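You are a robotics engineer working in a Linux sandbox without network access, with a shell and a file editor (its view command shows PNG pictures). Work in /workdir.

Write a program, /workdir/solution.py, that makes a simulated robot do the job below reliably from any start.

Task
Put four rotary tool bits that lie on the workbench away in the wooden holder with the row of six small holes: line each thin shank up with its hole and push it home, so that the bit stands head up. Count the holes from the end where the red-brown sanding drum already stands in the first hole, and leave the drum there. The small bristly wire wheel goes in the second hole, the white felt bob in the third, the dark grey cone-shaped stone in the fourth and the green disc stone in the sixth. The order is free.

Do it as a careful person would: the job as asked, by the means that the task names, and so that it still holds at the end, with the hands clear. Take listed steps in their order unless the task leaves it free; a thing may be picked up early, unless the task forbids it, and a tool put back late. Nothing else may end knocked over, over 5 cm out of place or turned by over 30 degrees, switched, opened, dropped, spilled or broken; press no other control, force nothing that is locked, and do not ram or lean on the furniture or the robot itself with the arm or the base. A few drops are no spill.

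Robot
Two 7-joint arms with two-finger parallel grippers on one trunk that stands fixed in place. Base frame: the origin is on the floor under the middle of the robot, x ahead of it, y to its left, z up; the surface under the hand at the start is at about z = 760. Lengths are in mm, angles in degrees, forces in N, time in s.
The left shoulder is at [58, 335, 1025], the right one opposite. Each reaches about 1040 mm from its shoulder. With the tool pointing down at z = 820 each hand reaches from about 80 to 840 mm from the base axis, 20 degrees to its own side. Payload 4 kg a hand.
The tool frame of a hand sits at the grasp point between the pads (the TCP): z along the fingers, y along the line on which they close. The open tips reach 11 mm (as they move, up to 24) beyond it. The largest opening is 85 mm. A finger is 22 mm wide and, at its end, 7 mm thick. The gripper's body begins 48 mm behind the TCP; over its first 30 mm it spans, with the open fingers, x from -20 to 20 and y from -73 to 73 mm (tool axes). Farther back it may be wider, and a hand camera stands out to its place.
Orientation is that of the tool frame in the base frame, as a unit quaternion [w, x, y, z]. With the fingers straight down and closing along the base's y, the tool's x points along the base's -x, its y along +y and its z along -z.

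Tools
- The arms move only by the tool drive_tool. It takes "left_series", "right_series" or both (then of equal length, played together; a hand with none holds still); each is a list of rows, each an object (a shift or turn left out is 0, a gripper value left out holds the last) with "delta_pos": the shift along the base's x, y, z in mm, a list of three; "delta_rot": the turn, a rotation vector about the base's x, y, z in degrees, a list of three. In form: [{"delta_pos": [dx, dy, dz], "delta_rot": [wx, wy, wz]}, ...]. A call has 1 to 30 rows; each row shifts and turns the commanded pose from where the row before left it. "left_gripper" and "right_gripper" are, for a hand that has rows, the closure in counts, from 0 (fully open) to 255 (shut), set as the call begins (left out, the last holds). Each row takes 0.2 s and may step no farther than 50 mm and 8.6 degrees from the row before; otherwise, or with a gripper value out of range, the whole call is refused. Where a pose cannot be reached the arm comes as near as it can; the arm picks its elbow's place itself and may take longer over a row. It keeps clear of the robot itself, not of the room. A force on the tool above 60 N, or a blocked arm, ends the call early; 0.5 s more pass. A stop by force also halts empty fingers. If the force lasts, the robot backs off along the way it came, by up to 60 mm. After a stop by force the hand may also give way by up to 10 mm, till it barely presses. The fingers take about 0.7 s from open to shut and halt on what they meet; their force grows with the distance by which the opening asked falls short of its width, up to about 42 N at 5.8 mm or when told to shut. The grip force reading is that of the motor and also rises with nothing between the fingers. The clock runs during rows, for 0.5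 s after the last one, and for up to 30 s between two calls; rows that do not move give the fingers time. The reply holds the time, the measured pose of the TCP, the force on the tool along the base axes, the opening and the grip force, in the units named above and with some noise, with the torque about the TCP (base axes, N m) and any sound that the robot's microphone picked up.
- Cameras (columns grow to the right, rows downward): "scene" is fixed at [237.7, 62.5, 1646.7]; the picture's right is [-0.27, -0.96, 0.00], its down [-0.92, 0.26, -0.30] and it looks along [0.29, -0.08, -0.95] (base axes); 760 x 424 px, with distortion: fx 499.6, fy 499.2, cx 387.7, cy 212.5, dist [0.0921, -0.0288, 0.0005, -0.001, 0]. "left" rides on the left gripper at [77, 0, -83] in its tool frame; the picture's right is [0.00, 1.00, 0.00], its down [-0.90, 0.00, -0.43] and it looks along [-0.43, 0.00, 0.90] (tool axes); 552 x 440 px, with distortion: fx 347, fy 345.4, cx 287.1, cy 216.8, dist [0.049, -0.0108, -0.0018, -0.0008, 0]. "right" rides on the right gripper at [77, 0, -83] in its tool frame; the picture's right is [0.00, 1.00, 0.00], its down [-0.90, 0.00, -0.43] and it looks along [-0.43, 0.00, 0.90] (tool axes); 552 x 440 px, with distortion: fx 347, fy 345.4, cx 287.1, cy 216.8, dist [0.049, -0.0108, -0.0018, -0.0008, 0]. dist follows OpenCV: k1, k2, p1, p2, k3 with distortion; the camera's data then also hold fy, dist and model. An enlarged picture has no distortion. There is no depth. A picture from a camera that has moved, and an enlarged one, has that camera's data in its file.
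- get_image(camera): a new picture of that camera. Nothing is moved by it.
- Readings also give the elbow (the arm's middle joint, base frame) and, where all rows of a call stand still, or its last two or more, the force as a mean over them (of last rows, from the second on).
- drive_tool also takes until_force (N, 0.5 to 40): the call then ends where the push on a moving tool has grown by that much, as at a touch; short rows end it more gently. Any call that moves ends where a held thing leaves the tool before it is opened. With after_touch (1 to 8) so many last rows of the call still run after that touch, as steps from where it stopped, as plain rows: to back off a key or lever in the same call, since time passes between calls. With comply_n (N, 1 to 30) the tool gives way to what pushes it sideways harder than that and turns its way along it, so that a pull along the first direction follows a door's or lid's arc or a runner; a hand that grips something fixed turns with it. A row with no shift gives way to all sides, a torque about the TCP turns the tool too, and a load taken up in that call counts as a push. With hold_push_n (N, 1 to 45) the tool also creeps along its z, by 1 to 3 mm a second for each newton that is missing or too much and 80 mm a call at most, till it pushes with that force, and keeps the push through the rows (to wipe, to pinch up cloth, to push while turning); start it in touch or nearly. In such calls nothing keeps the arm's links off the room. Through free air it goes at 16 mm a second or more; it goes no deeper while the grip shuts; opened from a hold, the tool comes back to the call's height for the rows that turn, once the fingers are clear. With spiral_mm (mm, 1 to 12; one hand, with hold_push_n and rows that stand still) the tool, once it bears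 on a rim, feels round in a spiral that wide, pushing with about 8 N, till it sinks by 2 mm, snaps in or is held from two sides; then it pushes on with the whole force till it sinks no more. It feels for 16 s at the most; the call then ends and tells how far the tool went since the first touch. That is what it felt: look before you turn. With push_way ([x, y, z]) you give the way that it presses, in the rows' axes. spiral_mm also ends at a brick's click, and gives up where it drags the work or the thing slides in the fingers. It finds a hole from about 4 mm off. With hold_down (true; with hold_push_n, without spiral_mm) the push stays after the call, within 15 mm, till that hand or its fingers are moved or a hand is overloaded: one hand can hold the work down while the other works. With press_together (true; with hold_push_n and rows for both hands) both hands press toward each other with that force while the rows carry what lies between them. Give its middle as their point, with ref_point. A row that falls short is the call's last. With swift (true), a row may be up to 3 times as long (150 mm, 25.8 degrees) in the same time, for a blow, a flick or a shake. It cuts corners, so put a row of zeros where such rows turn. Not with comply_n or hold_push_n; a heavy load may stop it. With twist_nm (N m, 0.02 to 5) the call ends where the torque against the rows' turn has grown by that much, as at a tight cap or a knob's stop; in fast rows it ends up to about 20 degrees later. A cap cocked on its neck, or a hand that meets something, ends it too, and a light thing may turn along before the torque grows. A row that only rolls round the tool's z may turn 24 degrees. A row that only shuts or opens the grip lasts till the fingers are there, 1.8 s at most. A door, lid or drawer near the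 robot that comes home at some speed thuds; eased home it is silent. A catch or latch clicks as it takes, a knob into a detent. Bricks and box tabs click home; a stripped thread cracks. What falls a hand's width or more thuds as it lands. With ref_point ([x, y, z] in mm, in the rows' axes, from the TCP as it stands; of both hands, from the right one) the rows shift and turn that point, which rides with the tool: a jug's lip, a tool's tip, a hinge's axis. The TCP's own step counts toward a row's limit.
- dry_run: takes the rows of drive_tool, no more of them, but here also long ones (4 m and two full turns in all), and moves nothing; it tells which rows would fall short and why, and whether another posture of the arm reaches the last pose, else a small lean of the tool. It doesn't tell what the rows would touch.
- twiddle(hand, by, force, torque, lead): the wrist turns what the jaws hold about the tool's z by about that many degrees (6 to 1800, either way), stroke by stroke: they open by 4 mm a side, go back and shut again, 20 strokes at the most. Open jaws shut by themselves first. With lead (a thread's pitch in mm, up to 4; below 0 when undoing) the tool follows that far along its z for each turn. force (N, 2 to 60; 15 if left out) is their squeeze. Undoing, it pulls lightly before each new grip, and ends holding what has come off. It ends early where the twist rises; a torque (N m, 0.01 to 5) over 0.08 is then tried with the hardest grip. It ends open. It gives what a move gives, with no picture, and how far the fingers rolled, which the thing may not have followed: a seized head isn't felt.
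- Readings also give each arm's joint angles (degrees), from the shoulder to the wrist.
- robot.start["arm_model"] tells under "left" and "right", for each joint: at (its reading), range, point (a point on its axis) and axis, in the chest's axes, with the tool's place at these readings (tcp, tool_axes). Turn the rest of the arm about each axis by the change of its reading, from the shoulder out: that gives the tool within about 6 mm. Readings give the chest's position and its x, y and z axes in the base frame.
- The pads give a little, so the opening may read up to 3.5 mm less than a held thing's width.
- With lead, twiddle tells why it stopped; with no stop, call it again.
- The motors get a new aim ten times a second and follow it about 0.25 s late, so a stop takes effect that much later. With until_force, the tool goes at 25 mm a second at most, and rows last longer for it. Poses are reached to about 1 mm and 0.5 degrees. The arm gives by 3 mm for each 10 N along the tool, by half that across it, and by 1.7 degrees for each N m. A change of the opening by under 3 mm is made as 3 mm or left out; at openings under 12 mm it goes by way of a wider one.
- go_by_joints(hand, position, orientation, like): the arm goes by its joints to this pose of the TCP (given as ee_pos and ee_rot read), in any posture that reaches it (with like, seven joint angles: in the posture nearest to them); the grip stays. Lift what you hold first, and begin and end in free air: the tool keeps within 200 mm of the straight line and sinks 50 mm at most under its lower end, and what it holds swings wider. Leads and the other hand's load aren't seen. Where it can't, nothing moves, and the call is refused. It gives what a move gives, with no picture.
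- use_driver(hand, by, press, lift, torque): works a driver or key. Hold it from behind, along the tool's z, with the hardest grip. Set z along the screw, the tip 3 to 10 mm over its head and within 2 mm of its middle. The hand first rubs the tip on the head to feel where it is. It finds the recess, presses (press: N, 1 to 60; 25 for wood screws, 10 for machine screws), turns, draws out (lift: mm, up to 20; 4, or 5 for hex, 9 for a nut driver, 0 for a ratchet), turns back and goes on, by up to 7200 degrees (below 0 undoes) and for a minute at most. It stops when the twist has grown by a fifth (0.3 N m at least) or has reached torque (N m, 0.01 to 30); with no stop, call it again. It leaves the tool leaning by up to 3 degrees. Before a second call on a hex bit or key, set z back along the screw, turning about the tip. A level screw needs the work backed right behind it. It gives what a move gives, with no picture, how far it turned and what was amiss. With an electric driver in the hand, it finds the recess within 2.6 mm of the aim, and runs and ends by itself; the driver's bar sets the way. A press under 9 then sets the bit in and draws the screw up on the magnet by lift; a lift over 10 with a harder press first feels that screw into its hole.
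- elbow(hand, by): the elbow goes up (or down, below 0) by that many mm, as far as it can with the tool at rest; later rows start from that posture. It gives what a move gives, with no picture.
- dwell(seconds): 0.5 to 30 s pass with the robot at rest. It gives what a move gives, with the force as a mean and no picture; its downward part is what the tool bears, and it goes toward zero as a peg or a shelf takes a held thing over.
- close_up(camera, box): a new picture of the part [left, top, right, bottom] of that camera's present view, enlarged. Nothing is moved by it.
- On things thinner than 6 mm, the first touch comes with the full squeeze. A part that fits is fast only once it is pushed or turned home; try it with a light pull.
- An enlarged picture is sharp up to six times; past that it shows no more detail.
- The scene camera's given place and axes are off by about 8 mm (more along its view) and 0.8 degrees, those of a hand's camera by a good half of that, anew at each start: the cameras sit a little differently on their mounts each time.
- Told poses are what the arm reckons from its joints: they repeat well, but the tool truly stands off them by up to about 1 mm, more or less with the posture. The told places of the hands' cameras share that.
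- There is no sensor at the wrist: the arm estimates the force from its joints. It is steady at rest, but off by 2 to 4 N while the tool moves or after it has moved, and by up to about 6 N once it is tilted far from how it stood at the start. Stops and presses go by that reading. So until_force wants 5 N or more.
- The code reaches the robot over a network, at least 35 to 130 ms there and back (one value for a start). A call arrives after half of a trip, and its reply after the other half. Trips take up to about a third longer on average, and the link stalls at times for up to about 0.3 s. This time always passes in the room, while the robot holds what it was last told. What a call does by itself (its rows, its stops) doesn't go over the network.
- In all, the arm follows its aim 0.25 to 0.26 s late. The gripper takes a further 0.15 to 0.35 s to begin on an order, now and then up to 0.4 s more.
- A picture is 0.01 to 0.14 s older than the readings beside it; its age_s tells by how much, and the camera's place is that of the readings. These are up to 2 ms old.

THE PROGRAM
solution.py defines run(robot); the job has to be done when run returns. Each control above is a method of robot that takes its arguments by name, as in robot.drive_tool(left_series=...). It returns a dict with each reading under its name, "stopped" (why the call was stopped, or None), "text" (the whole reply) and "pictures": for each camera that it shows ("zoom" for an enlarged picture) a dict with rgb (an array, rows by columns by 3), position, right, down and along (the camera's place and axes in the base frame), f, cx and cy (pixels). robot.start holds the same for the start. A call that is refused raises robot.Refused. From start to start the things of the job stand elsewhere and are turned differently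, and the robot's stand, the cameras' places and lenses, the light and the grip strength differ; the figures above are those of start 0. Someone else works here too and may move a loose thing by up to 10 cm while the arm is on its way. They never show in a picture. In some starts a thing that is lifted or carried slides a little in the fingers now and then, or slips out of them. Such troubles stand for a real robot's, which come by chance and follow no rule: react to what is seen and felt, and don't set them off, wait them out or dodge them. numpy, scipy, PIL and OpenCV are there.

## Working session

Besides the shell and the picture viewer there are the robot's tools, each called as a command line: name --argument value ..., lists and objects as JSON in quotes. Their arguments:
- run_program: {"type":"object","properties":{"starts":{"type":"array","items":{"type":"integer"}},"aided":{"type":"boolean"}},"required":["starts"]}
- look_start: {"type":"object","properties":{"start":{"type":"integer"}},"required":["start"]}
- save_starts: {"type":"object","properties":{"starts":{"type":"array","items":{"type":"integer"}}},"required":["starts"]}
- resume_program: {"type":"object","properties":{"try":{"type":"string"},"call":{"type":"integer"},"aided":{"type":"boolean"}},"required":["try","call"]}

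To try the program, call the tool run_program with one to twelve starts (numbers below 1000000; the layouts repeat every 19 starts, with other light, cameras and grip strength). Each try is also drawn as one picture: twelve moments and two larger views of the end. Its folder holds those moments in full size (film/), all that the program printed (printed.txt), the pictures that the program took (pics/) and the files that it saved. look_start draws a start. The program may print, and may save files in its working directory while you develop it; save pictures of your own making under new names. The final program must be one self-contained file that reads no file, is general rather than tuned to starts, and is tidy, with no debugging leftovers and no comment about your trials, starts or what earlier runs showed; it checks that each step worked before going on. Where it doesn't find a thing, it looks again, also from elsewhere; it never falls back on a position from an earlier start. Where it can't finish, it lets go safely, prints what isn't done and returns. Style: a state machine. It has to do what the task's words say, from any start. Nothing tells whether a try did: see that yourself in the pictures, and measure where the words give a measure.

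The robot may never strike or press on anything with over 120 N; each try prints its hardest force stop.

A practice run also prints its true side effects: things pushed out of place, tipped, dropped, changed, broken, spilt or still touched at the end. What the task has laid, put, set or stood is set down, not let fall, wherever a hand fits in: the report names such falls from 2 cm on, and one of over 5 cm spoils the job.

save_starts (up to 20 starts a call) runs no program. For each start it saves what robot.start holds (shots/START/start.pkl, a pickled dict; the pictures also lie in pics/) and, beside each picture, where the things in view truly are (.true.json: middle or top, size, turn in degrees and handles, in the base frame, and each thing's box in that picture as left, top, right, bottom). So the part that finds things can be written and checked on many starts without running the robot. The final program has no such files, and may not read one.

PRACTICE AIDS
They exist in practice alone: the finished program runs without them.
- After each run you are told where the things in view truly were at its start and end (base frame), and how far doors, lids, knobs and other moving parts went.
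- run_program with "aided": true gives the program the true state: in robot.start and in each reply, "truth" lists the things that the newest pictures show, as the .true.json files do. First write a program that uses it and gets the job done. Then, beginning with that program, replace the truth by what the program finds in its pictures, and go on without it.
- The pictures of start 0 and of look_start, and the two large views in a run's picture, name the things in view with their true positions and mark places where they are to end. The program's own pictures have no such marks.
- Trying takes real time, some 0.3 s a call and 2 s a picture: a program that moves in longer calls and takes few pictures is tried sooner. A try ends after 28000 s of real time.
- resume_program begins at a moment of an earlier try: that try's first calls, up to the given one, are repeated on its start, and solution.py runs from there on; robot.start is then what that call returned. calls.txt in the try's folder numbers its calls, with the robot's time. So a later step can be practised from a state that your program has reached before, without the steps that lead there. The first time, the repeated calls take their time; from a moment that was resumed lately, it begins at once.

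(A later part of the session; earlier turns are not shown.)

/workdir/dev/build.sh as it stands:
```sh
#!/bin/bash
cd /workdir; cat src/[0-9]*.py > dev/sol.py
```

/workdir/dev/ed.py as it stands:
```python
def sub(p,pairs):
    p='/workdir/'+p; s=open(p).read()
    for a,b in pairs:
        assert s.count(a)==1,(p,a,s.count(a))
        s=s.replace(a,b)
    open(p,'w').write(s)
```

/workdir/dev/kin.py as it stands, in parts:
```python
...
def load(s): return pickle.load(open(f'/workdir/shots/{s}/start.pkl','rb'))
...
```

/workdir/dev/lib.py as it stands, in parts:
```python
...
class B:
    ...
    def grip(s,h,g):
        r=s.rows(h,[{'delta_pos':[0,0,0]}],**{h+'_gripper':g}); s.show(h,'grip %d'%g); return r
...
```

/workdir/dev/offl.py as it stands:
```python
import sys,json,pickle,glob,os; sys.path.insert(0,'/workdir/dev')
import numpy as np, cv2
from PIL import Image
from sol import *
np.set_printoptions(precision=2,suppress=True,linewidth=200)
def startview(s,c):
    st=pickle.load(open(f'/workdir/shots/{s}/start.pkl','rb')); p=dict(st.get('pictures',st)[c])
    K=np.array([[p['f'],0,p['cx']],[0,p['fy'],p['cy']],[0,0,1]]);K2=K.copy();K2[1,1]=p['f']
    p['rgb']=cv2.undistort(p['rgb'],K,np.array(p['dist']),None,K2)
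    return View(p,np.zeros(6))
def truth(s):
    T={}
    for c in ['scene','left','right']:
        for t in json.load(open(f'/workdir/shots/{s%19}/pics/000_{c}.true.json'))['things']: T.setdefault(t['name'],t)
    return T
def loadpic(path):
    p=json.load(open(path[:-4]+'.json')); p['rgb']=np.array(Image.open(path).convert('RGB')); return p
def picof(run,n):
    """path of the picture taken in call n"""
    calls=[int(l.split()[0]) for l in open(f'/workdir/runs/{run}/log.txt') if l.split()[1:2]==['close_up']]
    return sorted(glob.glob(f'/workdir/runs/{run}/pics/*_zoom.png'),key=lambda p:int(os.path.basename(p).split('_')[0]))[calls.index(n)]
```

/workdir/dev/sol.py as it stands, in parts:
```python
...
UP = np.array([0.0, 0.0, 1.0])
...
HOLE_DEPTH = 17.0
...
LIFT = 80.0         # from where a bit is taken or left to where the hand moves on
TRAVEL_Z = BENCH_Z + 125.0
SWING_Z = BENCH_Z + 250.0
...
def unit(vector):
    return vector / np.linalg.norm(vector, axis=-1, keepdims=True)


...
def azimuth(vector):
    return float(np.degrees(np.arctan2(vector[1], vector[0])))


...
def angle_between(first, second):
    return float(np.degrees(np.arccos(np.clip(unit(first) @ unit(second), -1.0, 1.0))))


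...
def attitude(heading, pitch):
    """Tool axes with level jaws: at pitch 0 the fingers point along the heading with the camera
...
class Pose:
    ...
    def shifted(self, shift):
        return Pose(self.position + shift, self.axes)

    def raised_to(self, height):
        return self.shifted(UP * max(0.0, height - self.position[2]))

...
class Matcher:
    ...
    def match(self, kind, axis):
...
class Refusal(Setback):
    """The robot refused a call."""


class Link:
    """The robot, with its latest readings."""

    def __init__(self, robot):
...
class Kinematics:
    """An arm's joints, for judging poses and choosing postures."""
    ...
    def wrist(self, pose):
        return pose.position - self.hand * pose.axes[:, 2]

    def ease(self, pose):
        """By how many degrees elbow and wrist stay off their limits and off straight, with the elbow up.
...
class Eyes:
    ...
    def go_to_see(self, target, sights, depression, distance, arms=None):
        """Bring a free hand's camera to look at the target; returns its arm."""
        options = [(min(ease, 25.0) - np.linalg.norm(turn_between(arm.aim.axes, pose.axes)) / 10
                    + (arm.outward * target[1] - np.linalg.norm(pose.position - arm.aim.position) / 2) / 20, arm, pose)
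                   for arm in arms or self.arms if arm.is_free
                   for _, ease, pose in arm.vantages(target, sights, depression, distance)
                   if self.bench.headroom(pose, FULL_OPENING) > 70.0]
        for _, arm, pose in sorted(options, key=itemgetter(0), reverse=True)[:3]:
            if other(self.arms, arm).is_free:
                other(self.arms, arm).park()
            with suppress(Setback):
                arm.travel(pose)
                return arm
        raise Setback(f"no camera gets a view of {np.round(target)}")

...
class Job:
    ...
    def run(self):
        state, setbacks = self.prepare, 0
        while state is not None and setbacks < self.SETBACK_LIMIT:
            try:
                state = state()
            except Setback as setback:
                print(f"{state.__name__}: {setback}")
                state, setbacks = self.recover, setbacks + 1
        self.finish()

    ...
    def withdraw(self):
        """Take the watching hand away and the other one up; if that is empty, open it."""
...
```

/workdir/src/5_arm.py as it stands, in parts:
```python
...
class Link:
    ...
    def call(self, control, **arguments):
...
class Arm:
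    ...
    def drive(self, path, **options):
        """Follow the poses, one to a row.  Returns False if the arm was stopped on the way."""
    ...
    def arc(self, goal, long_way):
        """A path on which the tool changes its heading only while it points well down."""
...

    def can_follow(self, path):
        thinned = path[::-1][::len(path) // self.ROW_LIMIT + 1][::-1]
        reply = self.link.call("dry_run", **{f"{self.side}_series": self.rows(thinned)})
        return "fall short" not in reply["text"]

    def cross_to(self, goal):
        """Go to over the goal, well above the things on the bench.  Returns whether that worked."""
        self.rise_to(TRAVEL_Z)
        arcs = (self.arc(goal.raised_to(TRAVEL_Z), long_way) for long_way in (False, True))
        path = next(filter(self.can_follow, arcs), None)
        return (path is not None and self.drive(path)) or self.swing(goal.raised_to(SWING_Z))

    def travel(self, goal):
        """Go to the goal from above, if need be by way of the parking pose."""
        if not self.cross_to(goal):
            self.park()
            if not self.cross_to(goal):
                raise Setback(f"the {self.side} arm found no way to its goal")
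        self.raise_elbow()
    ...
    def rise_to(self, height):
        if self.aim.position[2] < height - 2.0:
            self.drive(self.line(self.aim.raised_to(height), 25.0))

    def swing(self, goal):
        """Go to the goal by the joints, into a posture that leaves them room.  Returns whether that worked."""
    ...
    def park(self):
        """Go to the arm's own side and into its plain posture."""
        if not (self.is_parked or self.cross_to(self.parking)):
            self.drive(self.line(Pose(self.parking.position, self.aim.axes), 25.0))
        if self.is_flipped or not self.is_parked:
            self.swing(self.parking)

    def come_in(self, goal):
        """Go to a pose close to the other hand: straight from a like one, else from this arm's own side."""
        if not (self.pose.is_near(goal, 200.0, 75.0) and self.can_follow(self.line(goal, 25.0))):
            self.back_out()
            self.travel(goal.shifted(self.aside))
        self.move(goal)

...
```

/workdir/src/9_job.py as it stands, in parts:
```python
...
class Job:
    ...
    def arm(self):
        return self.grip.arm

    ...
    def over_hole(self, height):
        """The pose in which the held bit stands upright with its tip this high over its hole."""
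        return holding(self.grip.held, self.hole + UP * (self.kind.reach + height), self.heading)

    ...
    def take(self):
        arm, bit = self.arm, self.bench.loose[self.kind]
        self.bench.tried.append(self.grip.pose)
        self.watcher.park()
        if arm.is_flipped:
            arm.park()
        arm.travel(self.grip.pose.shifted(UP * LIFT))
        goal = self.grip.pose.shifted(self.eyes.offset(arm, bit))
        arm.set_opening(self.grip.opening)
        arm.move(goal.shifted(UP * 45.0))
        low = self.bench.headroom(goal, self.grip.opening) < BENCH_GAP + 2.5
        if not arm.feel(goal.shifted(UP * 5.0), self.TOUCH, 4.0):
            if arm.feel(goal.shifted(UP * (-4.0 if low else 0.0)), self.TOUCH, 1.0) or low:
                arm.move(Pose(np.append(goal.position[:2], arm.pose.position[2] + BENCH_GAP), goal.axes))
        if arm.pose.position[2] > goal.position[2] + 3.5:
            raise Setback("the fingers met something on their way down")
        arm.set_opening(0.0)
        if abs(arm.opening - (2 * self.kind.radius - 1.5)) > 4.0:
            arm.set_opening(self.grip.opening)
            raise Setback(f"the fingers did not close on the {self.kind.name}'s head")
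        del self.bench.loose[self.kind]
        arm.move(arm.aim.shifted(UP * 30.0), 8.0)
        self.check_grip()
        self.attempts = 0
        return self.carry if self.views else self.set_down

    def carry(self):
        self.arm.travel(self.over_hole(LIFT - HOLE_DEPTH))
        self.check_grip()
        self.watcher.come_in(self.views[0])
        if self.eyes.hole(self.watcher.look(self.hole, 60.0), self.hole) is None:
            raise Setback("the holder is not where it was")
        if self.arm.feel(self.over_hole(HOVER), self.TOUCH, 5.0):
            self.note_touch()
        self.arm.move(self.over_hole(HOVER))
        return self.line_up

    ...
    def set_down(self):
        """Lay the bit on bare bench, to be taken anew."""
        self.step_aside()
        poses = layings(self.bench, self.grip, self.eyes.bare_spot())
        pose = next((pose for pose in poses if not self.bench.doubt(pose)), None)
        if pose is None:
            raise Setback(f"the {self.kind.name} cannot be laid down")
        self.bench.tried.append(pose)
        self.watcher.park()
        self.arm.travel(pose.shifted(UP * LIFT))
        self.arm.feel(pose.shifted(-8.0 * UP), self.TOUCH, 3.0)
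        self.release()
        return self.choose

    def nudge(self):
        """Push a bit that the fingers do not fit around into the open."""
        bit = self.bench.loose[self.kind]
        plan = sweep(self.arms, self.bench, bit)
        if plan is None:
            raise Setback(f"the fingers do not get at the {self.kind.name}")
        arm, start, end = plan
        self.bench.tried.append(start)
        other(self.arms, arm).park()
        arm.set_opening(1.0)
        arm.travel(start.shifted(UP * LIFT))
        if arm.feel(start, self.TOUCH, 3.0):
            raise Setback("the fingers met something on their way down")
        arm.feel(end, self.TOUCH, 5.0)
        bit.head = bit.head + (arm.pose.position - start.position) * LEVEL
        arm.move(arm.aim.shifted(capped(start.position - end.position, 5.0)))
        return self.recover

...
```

```bash
cd /workdir; cat dev/t7.py; cat > dev/t18.py <<'E'
import sys,glob,re,pickle; sys.path.insert(0,'/workdir/dev')
from sol import *
s=pickle.load(open('/workdir/shots/0/start.pkl','rb'))
K={'l':Kinematics(s,'left'),'r':Kinematics(s,'right')}
def parts(k,pose):
    span=k.wrist(pose)-k.shoulder; d=np.linalg.norm(span)
    along=(d**2+k.upper_arm**2-k.forearm**2)/(2*d)
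    up=unit(UP-unit(span)*unit(span)[2])
    ua=along*unit(span)+np.sqrt(max(0,k.upper_arm**2-along**2))*up; fa=span-ua
    return angle_between(ua,fa),angle_between(fa,pose.axes[:,2]),azimuth(fa@pose.axes)
rows=[]
for d in sorted(glob.glob('/workdir/runs/02[0-9]*')):
    try: L=open(d+'/log.txt').read().split('\n')
    except: continue
    st=''
    for i,l in enumerate(L):
        if l.startswith('=='): st=l.split()[1]
        m=re.match(r'\d+ t[\d.]+ drive (.) \d+ \{.*?\} \[(.*?)\] \[(.*?)\] gap ([\d.]+) .* J \[(.*?)\]',l)
        if m and float(m.group(4))>80:
            p=np.array(m.group(2).split(),float); h=np.array(m.group(3).split(),float); J=np.array(m.group(5).split(),int)
            pose=Pose(p,attitude(*h)); k=K[m.group(1)]
            if abs(J[6])>160 or abs(J[2])>90 or abs(J[4])>110:
                rows.append((d[-11:],st,m.group(1),p.round(),h,J,np.round(parts(k,pose)),round(k.ease(pose))))
for r in rows:
    if r[1] in('carry','line_up'): print(*r)
print(len(rows))
E
python dev/t18.py | cut -c1-170
```

```text
from offl import *
import time
class R: pass
def setup(s):
    st=pickle.load(open(f'/workdir/shots/{s}/start.pkl','rb')); r=R(); r.start=st
    L=Link(r); arms=[Arm(L,k) for k in('left','right')]; T=truth(s); hx,hy,_=T['bit holder']['centre']
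    B=Bench(); B.holder=Holder(np.array([hx,hy+80,782.]),-90.)
    W,F,C,D=KINDS
    B.loose={W:Bit(W,np.array(T['wire brush wheel']['centre'][:2]+[797.5]),UP),F:resting(F,np.array([hx-120,hy+4,760.]),-90,F.slope),C:resting(C,np.array([hx-68,hy-100,760.]),0,C.slope),D:resting(D,np.array([hx-25,hy-220,760.]),0,D.slope)}
    return arms,B
if __name__=='__main__':
  for s in range(19):
    arms,B=setup(s)
    for k in KINDS:
        t0=time.time(); G=grips(arms,B,B.loose[k]); P=seating_plan(arms,B,G)
        if P is None: print(s,k.name,'NO PLAN',len(G)); 
        else:
            g,h,V=P; w=other(arms,g.arm); home=holding(g.held,seated(k,B.holder).head,h)
            print(s,k.name,g.arm.side,np.round(heading_and_pitch(g.pose.axes)),g.held.head,'ins',np.round(heading_and_pitch(home.axes)),'room %.1f'%clearance(home,g.opening,B.solids(k)),[(np.round(heading_and_pitch(v.axes)).tolist(),round(w.kinematics.ease(v)),round(w.kinematics.ease(v.shifted(w.aside)))) for v in V],'%.1fs'%(time.time()-t0))
        del B.loose[k]; B.filled.append(k)
020_start12 carry r [535. -80. 914.] [-175.  119.] [  76   35   59  111  -44   26 -169] [109.  25. 118.] 19
020_start12 carry r [534.  40. 855.] [-175.  119.] [  86   56   68   99  -61   38 -173] [ 96.  29. 102.] 22
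020_start12 line_up r [590. -40. 909.] [-120.  145.] [  42   46   48  115 -111   70  -46] [113.  40. -36.] 27
020_start12 line_up l [533.  31. 916.] [170. 146.] [  90   45   60  128 -175   21  -51] [126.  41. -21.] 19
020_start12 line_up l [533.   9. 916.] [165. 146.] [  87   43   56  127 -175   23  -46] [125.  39. -20.] 20
020_start14 carry r [529. -36. 923.] [-175.  120.] [  83   40   66  107  -45   32 -173] [104.  29. 112.] 22
020_start14 carry r [530.  85. 861.] [-175.  119.] [  91   68   83   92  -70   53 -176] [ 89.  34. 104.] 24
020_start14 line_up r [589.   2. 912.] [-120.  146.] [  60   63   76  114 -121   90  -63] [111.  38. -35.] 26
020_start14 line_up l [537.  86. 880.] [170. 131.] [  63   32   36  125 -176    9  -32] [123.  20. -38.] 17
020_start14 line_up l [536.  54. 881.] [170. 130.] [  68   34   38  121 -176    5  -35] [119.  20. -51.] 17
020_start15 carry r [529. -74. 920.] [-175.  119.] [  78   34   60  111  -41   27 -172] [108.  26. 117.] 20
020_start15 carry r [530.  46. 860.] [-175.  120.] [  87   57   70   99  -62   39 -174] [96. 30. 99.] 22
020_start15 line_up r [580. -40. 912.] [-120.  146.] [  44   46   52  117 -112   73  -46] [115.  42. -33.] 28
020_start15 line_up l [534.  35. 904.] [170. 146.] [  89   47   59  129 -175   24  -52] [127.  42. -18.] 18
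020_start15 line_up l [534.  36. 905.] [170. 146.] [  90   49   62  129 -169   24  -59] [127.  42. -18.] 18
020_start15 line_up l [534.   4. 904.] [170. 145.] [  92   48   60  124 -175   18  -55] [122.  40. -25.] 23
021_start19 line_up l [535. 137. 887.] [170. 130.] [  58   29   38  129 -159   13  -42] [127.  17. -33.] 15
021_start19 line_up l [534. 104. 888.] [170. 131.] [  61   30   35  127 -176   10  -29] [125.  19. -38.] 17
021_start19 line_up l [546.  75. 887.] [150. 130.] [  41   28   19  124 -137   16  -43] [122.  10.   9.] 12
021_start20 line_up r [535. -80. 910.] [-120.  146.] [ -14   36  -25  124 -112   32  -17] [125.  46. -25.] 20
021_start20 line_up l [531.  18. 907.] [120. 146.] [   4   36  -15  123 -123   35  -17] [123.  42.  23.] 22
023_start41 carry r [476.  16. 918.] [-175.  119.] [  99   63   95  107  -70   59 -164] [104.  34. 103.] 24
023_start41 carry r [477. 106. 873.] [-175.  119.] [  97   86  109   95  -87   79 -175] [91. 37. 98.] 26
023_start41 carry r [481.  17. 940.] [-175.  131.] [  99   86  119  113  -89   77 -159] [111.  34.  74.] 24
023_start41 carry r [482. 102. 897.] [-175.  131.] [ 100   95  119  101  -93   79 -176] [99. 38. 72.] 23
023_start41 carry r [486. 101. 888.] [-165.  130.] [  95   49   60  106  -57   17 -172] [104.  28.  74.] 21
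128
```

```bash
cd /workdir; cp -r src my/src_023; cd dev; cat ed.py; cat > /tmp/e.py <<'E'
from ed import sub
sub('src/5_arm.py',[
('''    def can_follow(self, path):
        thinned = path[::-1][::len(path) // self.ROW_LIMIT + 1][::-1]
        reply = self.link.call("dry_run", **{f"{self.side}_series": self.rows(thinned)})
        return "fall short" not in reply["text"]

    def cross_to(self, goal):
        """Go to over the goal, well above the things on the bench.  Returns whether that worked."""
        self.rise_to(TRAVEL_Z)
        arcs = (self.arc(goal.raised_to(TRAVEL_Z), long_way) for long_way in (False, True))
        path = next(filter(self.can_follow, arcs), None)
        return (path is not None and self.drive(path)) or self.swing(goal.raised_to(SWING_Z))

    def travel(self, goal):
        """Go to the goal from above, if need be by way of the parking pose."""
        if not self.cross_to(goal):
            self.park()
            if not self.cross_to(goal):
''','''    def can_follow(self, path, *onward):
        thinned = path[::-1][::len(path) // (self.ROW_LIMIT - len(onward)) + 1][::-1]
        reply = self.link.call("dry_run", **{f"{self.side}_series": self.rows([*thinned, *onward])})
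        return "fall short" not in reply["text"]

    def cross_to(self, goal, *onward):
        """Go to over the goal, well above the things on the bench.  Returns whether that worked."""
        self.rise_to(TRAVEL_Z)
        arcs = (self.arc(goal.raised_to(TRAVEL_Z), long_way) for long_way in (False, True))
        path = next((arc for arc in arcs if self.can_follow(arc, goal, *onward)), None)
        return (path is not None and self.drive(path)) or self.swing(goal.raised_to(SWING_Z))

    def travel(self, goal, *onward):
        """Go to the goal from above, in a posture that allows the straight ways on to the further poses."""
        if not self.cross_to(goal, *onward):
            self.park()
            if not self.cross_to(goal, *onward):
'''),
('self.travel(goal.shifted(self.aside))','self.travel(goal.shifted(self.aside), goal)'),
])
sub('src/9_job.py',[
('arm.travel(self.grip.pose.shifted(UP * LIFT))','arm.travel(self.grip.pose.shifted(UP * LIFT), self.grip.pose)'),
('self.arm.travel(self.over_hole(LIFT - HOLE_DEPTH))','self.arm.travel(self.over_hole(LIFT - HOLE_DEPTH), self.over_hole(-HOLE_DEPTH))'),
('self.arm.travel(pose.shifted(UP * LIFT))','self.arm.travel(pose.shifted(UP * LIFT), pose)'),
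('arm.travel(start.shifted(UP * LIFT))','arm.travel(start.shifted(UP * LIFT), start, end)'),
])
E
cp /tmp/e.py e1.py; python e1.py; bash build.sh; rm e1.py
```

```text
def sub(p,pairs):
    p='/workdir/'+p; s=open(p).read()
    for a,b in pairs:
        assert s.count(a)==1,(p,a,s.count(a))
        s=s.replace(a,b)
    open(p,'w').write(s)
```

run_program --starts '[41,52,42,47]'

```text
start 41: the program ran to its end; ended at 502 s after 330 calls; force stops 0; side effects: none; picture: runs/024_start41/film.png
truly, at the start (base frame, mm): wire brush wheel middle [353.0, 324.0, 779.0], turned -56.0 degrees; bit holder second hole top [590.0, 148.0, 765.0], turned -90.0 degrees; felt polishing bob middle [470.0, 120.0, 766.0], turned 0.0 degrees; bit holder third hole top [590.0, 116.0, 765.0], turned -90.0 degrees; cone grinding stone middle [505.0, 0.0, 765.0], turned -90.0 degrees; bit holder fourth hole top [590.0, 84.0, 765.0], turned -90.0 degrees; disc grinding stone middle [548.0, -120.0, 766.0], turned -90.0 degrees; bit holder sixth hole top [590.0, 20.0, 765.0], turned -90.0 degrees; sanding drum middle [590.0, 180.0, 786.0], turned -90.0 degrees; bit holder middle [590.0, 100.0, 771.0], turned -90.0 degrees; wood scrap middle [655.0, -220.0, 769.0], turned -70.0 degrees; rotary tool power switch middle [762.0, 6.0, 815.0], slid to 0.0 (shut 0.0, open 13.0); rotary tool speed dial middle [754.0, 39.0, 816.0], turned to 120.0 degrees (shut 0.0, open 180.0); depth guide thumb screw middle [789.0, -102.0, 819.0], turned to 0.0 degrees (shut 0.0, open 180.0); shaft lock button middle [782.0, -74.0, 806.0], slid to -0.0 (shut 0.0, open 3.0); rotary tool middle [763.0, 3.0, 786.0], turned -166.0 degrees
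truly, at the end (base frame, mm): wire brush wheel middle [591.0, 148.0, 784.0], turned -164.0 degrees; bit holder second hole top [591.0, 148.0, 765.0], turned -90.0 degrees; felt polishing bob middle [591.0, 115.0, 785.0], turned 173.0 degrees; bit holder third hole top [590.0, 116.0, 765.0], turned -90.0 degrees; cone grinding stone middle [590.0, 84.0, 790.0], turned 2.0 degrees; bit holder fourth hole top [590.0, 84.0, 765.0], turned -90.0 degrees; disc grinding stone middle [590.0, 19.0, 784.0], turned 26.0 degrees; bit holder sixth hole top [590.0, 20.0, 765.0], turned -90.0 degrees; pencil middle [430.0, -500.0, 764.0], turned -90.0 degrees; drill bit middle [521.0, -410.0, 761.0], turned -90.0 degrees; engraving burr middle [479.0, -400.0, 762.0], turned -90.0 degrees; g clamp screw bar middle [643.0, -534.0, 771.0], turned to 0.0 degrees (shut 0.0, open -200.0); g clamp pad middle [643.0, -609.0, 771.0], slid to 0.0 (shut -39.0, open 39.0); pine offcut middle [660.0, -360.0, 769.0], turned -87.0 degrees; g clamp middle [672.0, -608.0, 771.0], turned -90.0 degrees; rotary tool cord middle [726.0, 447.0, 767.0]
truly, parts that move: rotary tool power switch slides from 0 (shut) to 13 (open) mm: 0 at the start, 0 to 0 on the way, 0 at the end; rotary tool speed dial turns from 0 (shut) to 180 (open) degrees: 120 at the start, 120 to 120 on the way, 120 at the end; depth guide thumb screw turns from 0 (shut) to 180 (open) degrees: 0 at the start, 0 to 0 on the way, 0 at the end; shaft lock button slides from 0 (shut) to 3 (open) mm: -0 at the start, -0 to -0 on the way, -0 at the end; g clamp screw bar turns from 0 (shut) to -200 (open) degrees: 0 at the start, 0 to 0 on the way, 0 at the end; g clamp pad slides from -39 (shut) to 39 (open) mm: 0 at the start,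 0 to 0 on the way, 0 at the end; depth guide bell slides from 0 (shut) to 12 (open) mm: -0 at the start, -0 to -0 on the way, -0 at the end
the wire wheel stands in hole 2
the felt bob stands in hole 3
the cone stone stands in hole 4
the disc stone stands in hole 6

start 52: the program ran to its end; ended at 478 s after 323 calls; force stops 0; side effects: none; picture: runs/024_start52/film.png
truly, at the start (base frame, mm): wire brush wheel middle [411.0, 267.0, 779.0], turned 84.0 degrees; bit holder second hole top [640.0, 98.0, 765.0], turned -90.0 degrees; felt polishing bob middle [520.0, 70.0, 766.0], turned 0.0 degrees; bit holder third hole top [640.0, 66.0, 765.0], turned -90.0 degrees; cone grinding stone middle [555.0, -50.0, 765.0], turned -90.0 degrees; bit holder fourth hole top [640.0, 34.0, 765.0], turned -90.0 degrees; disc grinding stone middle [598.0, -170.0, 766.0], turned -90.0 degrees; bit holder sixth hole top [640.0, -30.0, 765.0], turned -90.0 degrees; sanding drum middle [640.0, 130.0, 786.0], turned -90.0 degrees; rotary tool cord middle [776.0, 397.0, 767.0]; bit holder middle [640.0, 50.0, 771.0], turned -90.0 degrees; wood scrap middle [705.0, -270.0, 769.0], turned -70.0 degrees; engraving burr middle [529.0, -450.0, 762.0], turned -90.0 degrees; drill bit middle [571.0, -460.0, 761.0], turned -90.0 degrees
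truly, at the end (base frame, mm): wire brush wheel middle [641.0, 98.0, 784.0], turned -35.0 degrees; bit holder second hole top [640.0, 98.0, 765.0], turned -90.0 degrees; felt polishing bob middle [641.0, 66.0, 785.0], turned 167.0 degrees; bit holder third hole top [640.0, 66.0, 765.0], turned -90.0 degrees; cone grinding stone middle [640.0, 34.0, 790.0], turned 5.0 degrees; bit holder fourth hole top [640.0, 34.0, 765.0], turned -90.0 degrees; disc grinding stone middle [641.0, -31.0, 784.0], turned -2.0 degrees; bit holder sixth hole top [640.0, -30.0, 765.0], turned -90.0 degrees; engraving burr middle [529.0, -450.0, 762.0], turned -90.0 degrees; drill bit middle [571.0, -460.0, 761.0], turned -90.0 degrees; pencil middle [480.0, -550.0, 764.0], turned -90.0 degrees; pine offcut middle [710.0, -410.0, 769.0], turned -87.0 degrees; rotary tool cord middle [776.0, 397.0, 767.0]; wood scrap middle [705.0, -270.0, 769.0], turned -70.0 degrees; sanding drum middle [640.0, 130.0, 786.0], turned -90.0 degrees
truly, parts that move: rotary tool speed dial turns from 0 (shut) to 180 (open) degrees: 120 at the start, 120 to 120 on the way, 120 at the end; rotary tool power switch slides from 0 (shut) to 13 (open) mm: 0 at the start, 0 to 0 on the way, 0 at the end; shaft lock button slides from 0 (shut) to 3 (open) mm: -0 at the start, -0 to -0 on the way, -0 at the end; depth guide thumb screw turns from 0 (shut) to 180 (open) degrees: 0 at the start, 0 to 0 on the way, 0 at the end; depth guide bell slides from 0 (shut) to 12 (open) mm: -0 at the start, -0 to -0 on the way, -0 at the end
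the wire wheel stands in hole 2
the felt bob stands in hole 3
the cone stone stands in hole 4
the disc stone stands in hole 6

start 42: the program ran to its end; ended at 408 s after 293 calls; force stops 0; side effects: none; picture: runs/024_start42/film.png
truly, at the start (base frame, mm): wire brush wheel middle [377.0, -22.0, 779.0], turned -75.0 degrees; bit holder second hole top [590.0, 48.0, 765.0], turned -90.0 degrees; felt polishing bob middle [470.0, 20.0, 766.0], turned 0.0 degrees; bit holder third hole top [590.0, 16.0, 765.0], turned -90.0 degrees; cone grinding stone middle [505.0, -100.0, 765.0], turned -90.0 degrees; bit holder fourth hole top [590.0, -16.0, 765.0], turned -90.0 degrees; disc grinding stone middle [548.0, -220.0, 766.0], turned -90.0 degrees; bit holder sixth hole top [590.0, -80.0, 765.0], turned -90.0 degrees; sanding drum middle [590.0, 80.0, 786.0], turned -90.0 degrees; bit holder middle [590.0, 0.0, 771.0], turned -90.0 degrees; wood scrap middle [655.0, -320.0, 769.0], turned -70.0 degrees; depth guide thumb screw middle [789.0, -202.0, 819.0], turned to 0.0 degrees (shut 0.0, open 180.0); rotary tool speed dial middle [754.0, -61.0, 816.0], turned to 120.0 degrees (shut 0.0, open 180.0); engraving burr middle [479.0, -500.0, 762.0], turned -90.0 degrees; shaft lock button middle [782.0, -174.0, 806.0], slid to -0.0 (shut 0.0, open 3.0); drill bit middle [521.0, -510.0, 761.0], turned -90.0 degrees
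truly, at the end (base frame, mm): wire brush wheel middle [590.0, 48.0, 784.0], turned -167.0 degrees; bit holder second hole top [590.0, 48.0, 765.0], turned -90.0 degrees; felt polishing bob middle [590.0, 16.0, 785.0], turned 169.0 degrees; bit holder third hole top [590.0, 16.0, 765.0], turned -90.0 degrees; cone grinding stone middle [590.0, -17.0, 790.0], turned 13.0 degrees; bit holder fourth hole top [590.0, -16.0, 765.0], turned -90.0 degrees; disc grinding stone middle [591.0, -80.0, 784.0], turned 13.0 degrees; bit holder sixth hole top [590.0, -80.0, 765.0], turned -90.0 degrees; drill bit middle [521.0, -510.0, 761.0], turned -90.0 degrees; engraving burr middle [479.0, -500.0, 762.0], turned -90.0 degrees; pencil middle [430.0, -600.0, 764.0], turned -90.0 degrees; pine offcut middle [660.0, -460.0, 769.0], turned -87.0 degrees; g clamp screw bar middle [643.0, -634.0, 771.0], turned to 0.0 degrees (shut 0.0, open -200.0); wood scrap middle [655.0, -320.0, 769.0], turned -70.0 degrees; rotary tool cord middle [726.0, 347.0, 767.0]; g clamp pad middle [643.0, -709.0, 771.0], slid to 0.0 (shut -39.0, open 39.0)
truly, parts that move: depth guide thumb screw turns from 0 (shut) to 180 (open) degrees: 0 at the start, 0 to 0 on the way, 0 at the end; rotary tool speed dial turns from 0 (shut) to 180 (open) degrees: 120 at the start, 120 to 120 on the way, 120 at the end; shaft lock button slides from 0 (shut) to 3 (open) mm: -0 at the start, -0 to -0 on the way, -0 at the end; g clamp screw bar turns from 0 (shut) to -200 (open) degrees: 0 at the start, 0 to 0 on the way, 0 at the end; rotary tool power switch slides from 0 (shut) to 13 (open) mm: 0 at the start, 0 to 0 on the way, 0 at the end; depth guide bell slides from 0 (shut) to 12 (open) mm: -0 at the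 start, -0 to -0 on the way, -0 at the end; g clamp pad slides from -39 (shut) to 39 (open) mm: 0 at the start, 0 to 0 on the way, 0 at the end
the wire wheel stands in hole 2
the felt bob stands in hole 3
the cone stone stands in hole 4
the disc stone stands in hole 6

start 47: the program ran to its end; ended at 431 s after 291 calls; force stops 0; side effects: none; picture: runs/024_start47/film.png
truly, at the start (base frame, mm): wire brush wheel middle [334.0, 5.0, 779.0], turned 52.0 degrees; bit holder second hole top [540.0, 98.0, 765.0], turned -90.0 degrees; felt polishing bob middle [420.0, 70.0, 766.0], turned 0.0 degrees; bit holder third hole top [540.0, 66.0, 765.0], turned -90.0 degrees; cone grinding stone middle [455.0, -50.0, 765.0], turned -90.0 degrees; bit holder fourth hole top [540.0, 34.0, 765.0], turned -90.0 degrees; disc grinding stone middle [498.0, -170.0, 766.0], turned -90.0 degrees; bit holder sixth hole top [540.0, -30.0, 765.0], turned -90.0 degrees; sanding drum middle [540.0, 130.0, 786.0], turned -90.0 degrees; bit holder middle [540.0, 50.0, 771.0], turned -90.0 degrees; wood scrap middle [605.0, -270.0, 769.0], turned -70.0 degrees; depth guide thumb screw middle [739.0, -152.0, 819.0], turned to 0.0 degrees (shut 0.0, open 180.0); shaft lock button middle [732.0, -124.0, 806.0], slid to -0.0 (shut 0.0, open 3.0); rotary tool cord middle [676.0, 397.0, 767.0]; rotary tool speed dial middle [704.0, -11.0, 816.0], turned to 120.0 degrees (shut 0.0, open 180.0); rotary tool power switch middle [712.0, -44.0, 815.0], slid to 0.0 (shut 0.0, open 13.0)
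truly, at the end (base frame, mm): wire brush wheel middle [540.0, 98.0, 784.0], turned -38.0 degrees; bit holder second hole top [540.0, 98.0, 765.0], turned -90.0 degrees; felt polishing bob middle [540.0, 66.0, 785.0], turned -164.0 degrees; bit holder third hole top [540.0, 66.0, 765.0], turned -90.0 degrees; cone grinding stone middle [541.0, 34.0, 790.0], turned 6.0 degrees; bit holder fourth hole top [540.0, 34.0, 765.0], turned -90.0 degrees; disc grinding stone middle [541.0, -30.0, 784.0], turned 2.0 degrees; bit holder sixth hole top [540.0, -30.0, 765.0], turned -90.0 degrees; drill bit middle [471.0, -460.0, 761.0], turned -90.0 degrees; engraving burr middle [429.0, -450.0, 762.0], turned -90.0 degrees; pine offcut middle [610.0, -410.0, 769.0], turned -87.0 degrees; g clamp screw bar middle [593.0, -584.0, 771.0], turned to 0.0 degrees (shut 0.0, open -200.0); pencil middle [380.0, -550.0, 764.0], turned -90.0 degrees; rotary tool cord middle [676.0, 397.0, 767.0]; g clamp pad middle [593.0, -659.0, 771.0], slid to 0.0 (shut -39.0, open 39.0); g clamp middle [622.0, -658.0, 771.0], turned -90.0 degrees
truly, parts that move: depth guide thumb screw turns from 0 (shut) to 180 (open) degrees: 0 at the start, 0 to 0 on the way, 0 at the end; shaft lock button slides from 0 (shut) to 3 (open) mm: -0 at the start, -0 to -0 on the way, -0 at the end; rotary tool speed dial turns from 0 (shut) to 180 (open) degrees: 120 at the start, 120 to 120 on the way, 120 at the end; rotary tool power switch slides from 0 (shut) to 13 (open) mm: 0 at the start, 0 to 0 on the way, 0 at the end; depth guide bell slides from 0 (shut) to 12 (open) mm: -0 at the start, -0 to -0 on the way, -0 at the end; g clamp screw bar turns from 0 (shut) to -200 (open) degrees: 0 at the start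, 0 to 0 on the way, 0 at the end; g clamp pad slides from -39 (shut) to 39 (open) mm: 0 at the start, 0 to 0 on the way, 0 at the end
the wire wheel stands in hole 2
the felt bob stands in hole 3
the cone stone stands in hole 4
the disc stone stands in hole 6
```

```bash
cd /workdir; python dev/summ.py 024
```

```text
024_start41 pics 76 swings 2 finds 4 inspects 1
     rim x1 wire wheel tip [-1.01  0.25 11.41]
     rim x1 disc stone tip [ 0.83  0.69 11.09]
024_start42 pics 68 swings 0 finds 4 inspects 1
     offset [-0.02 -2.5   0.  ] 0.91 0.01
     offset [1.46 1.91 0.  ] 0.89 0.57
     seen dhead [-0.41  3.84 -0.  ] dtip [-0.76  3.88 -0.  ] tip [-2.04  4.75 10.96] tilt 0.4 plain [0.61, 0.65]
     rim x1 cone stone tip [-0.36 -0.24 11.15]
024_start47 pics 65 swings 1 finds 4 inspects 1
024_start52 pics 75 swings 1 finds 4 inspects 1
```

View /workdir/runs/024_start41/film.png

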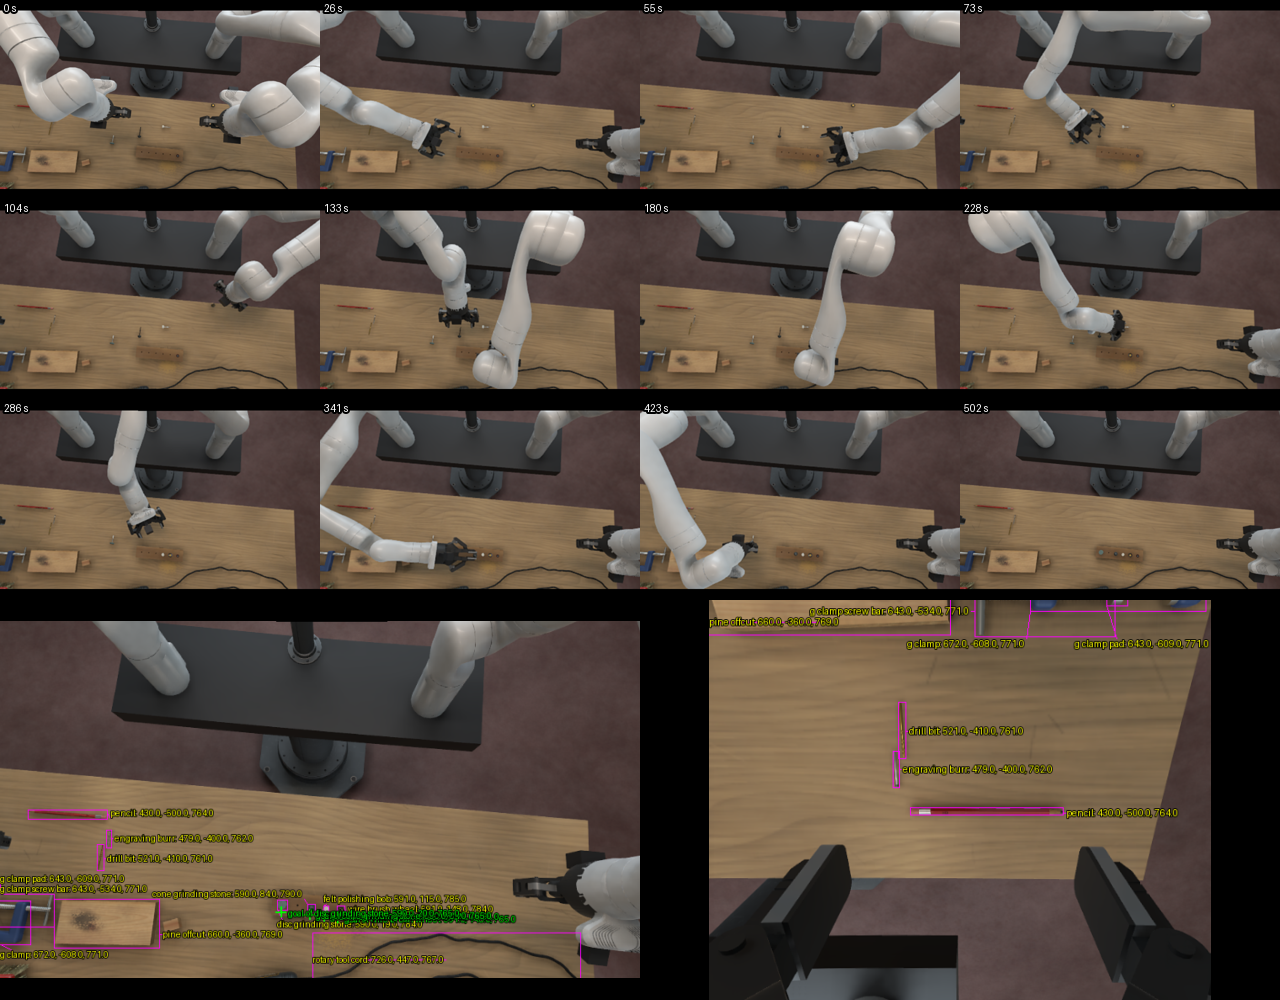

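```bash
cd /workdir/dev; cat > e1.py <<'E'
from ed import sub
sub('src/5_arm.py',[
('''    """The robot refused a call."""

''','''    """The robot refused a call."""


MISHAPS = (Setback, ArithmeticError, IndexError, ValueError, cv2.error)     # the others come of senseless pictures

'''),
])
sub('src/9_job.py',[
('except Setback as setback:','except MISHAPS as setback:'),
('''        with suppress(Setback):
            if self.is_holding:
                self.withdraw()''','''        with suppress(*MISHAPS):
            if self.is_holding:
                self.withdraw()'''),
])
E
python e1.py; bash build.sh; rm e1.py; grep -n -B6 -A6 "^MISHAPS" sol.py
cat > chk.py <<'E'
"""compare a run's end truth with the goal, from the saved report"""
E
ls /workdir/runs/024_start41; cat /workdir/runs/024_start41/printed.txt | head
```

```text
560-
561-
562-class Refusal(Setback):
563-    """The robot refused a call."""
564-
565-
566:MISHAPS = (Setback, ArithmeticError, IndexError, ValueError, cv2.error)     # the others come of senseless pictures
567-
568-
569-class Link:
570-    """The robot, with its latest readings."""
571-
572-    def __init__(self, robot):
calls.txt
film
film.png
log.txt
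pics
printed.txt
shank.pkl
solution.py
the wire wheel stands in hole 2
the felt bob stands in hole 3
the cone stone stands in hole 4
the disc stone stands in hole 6
```

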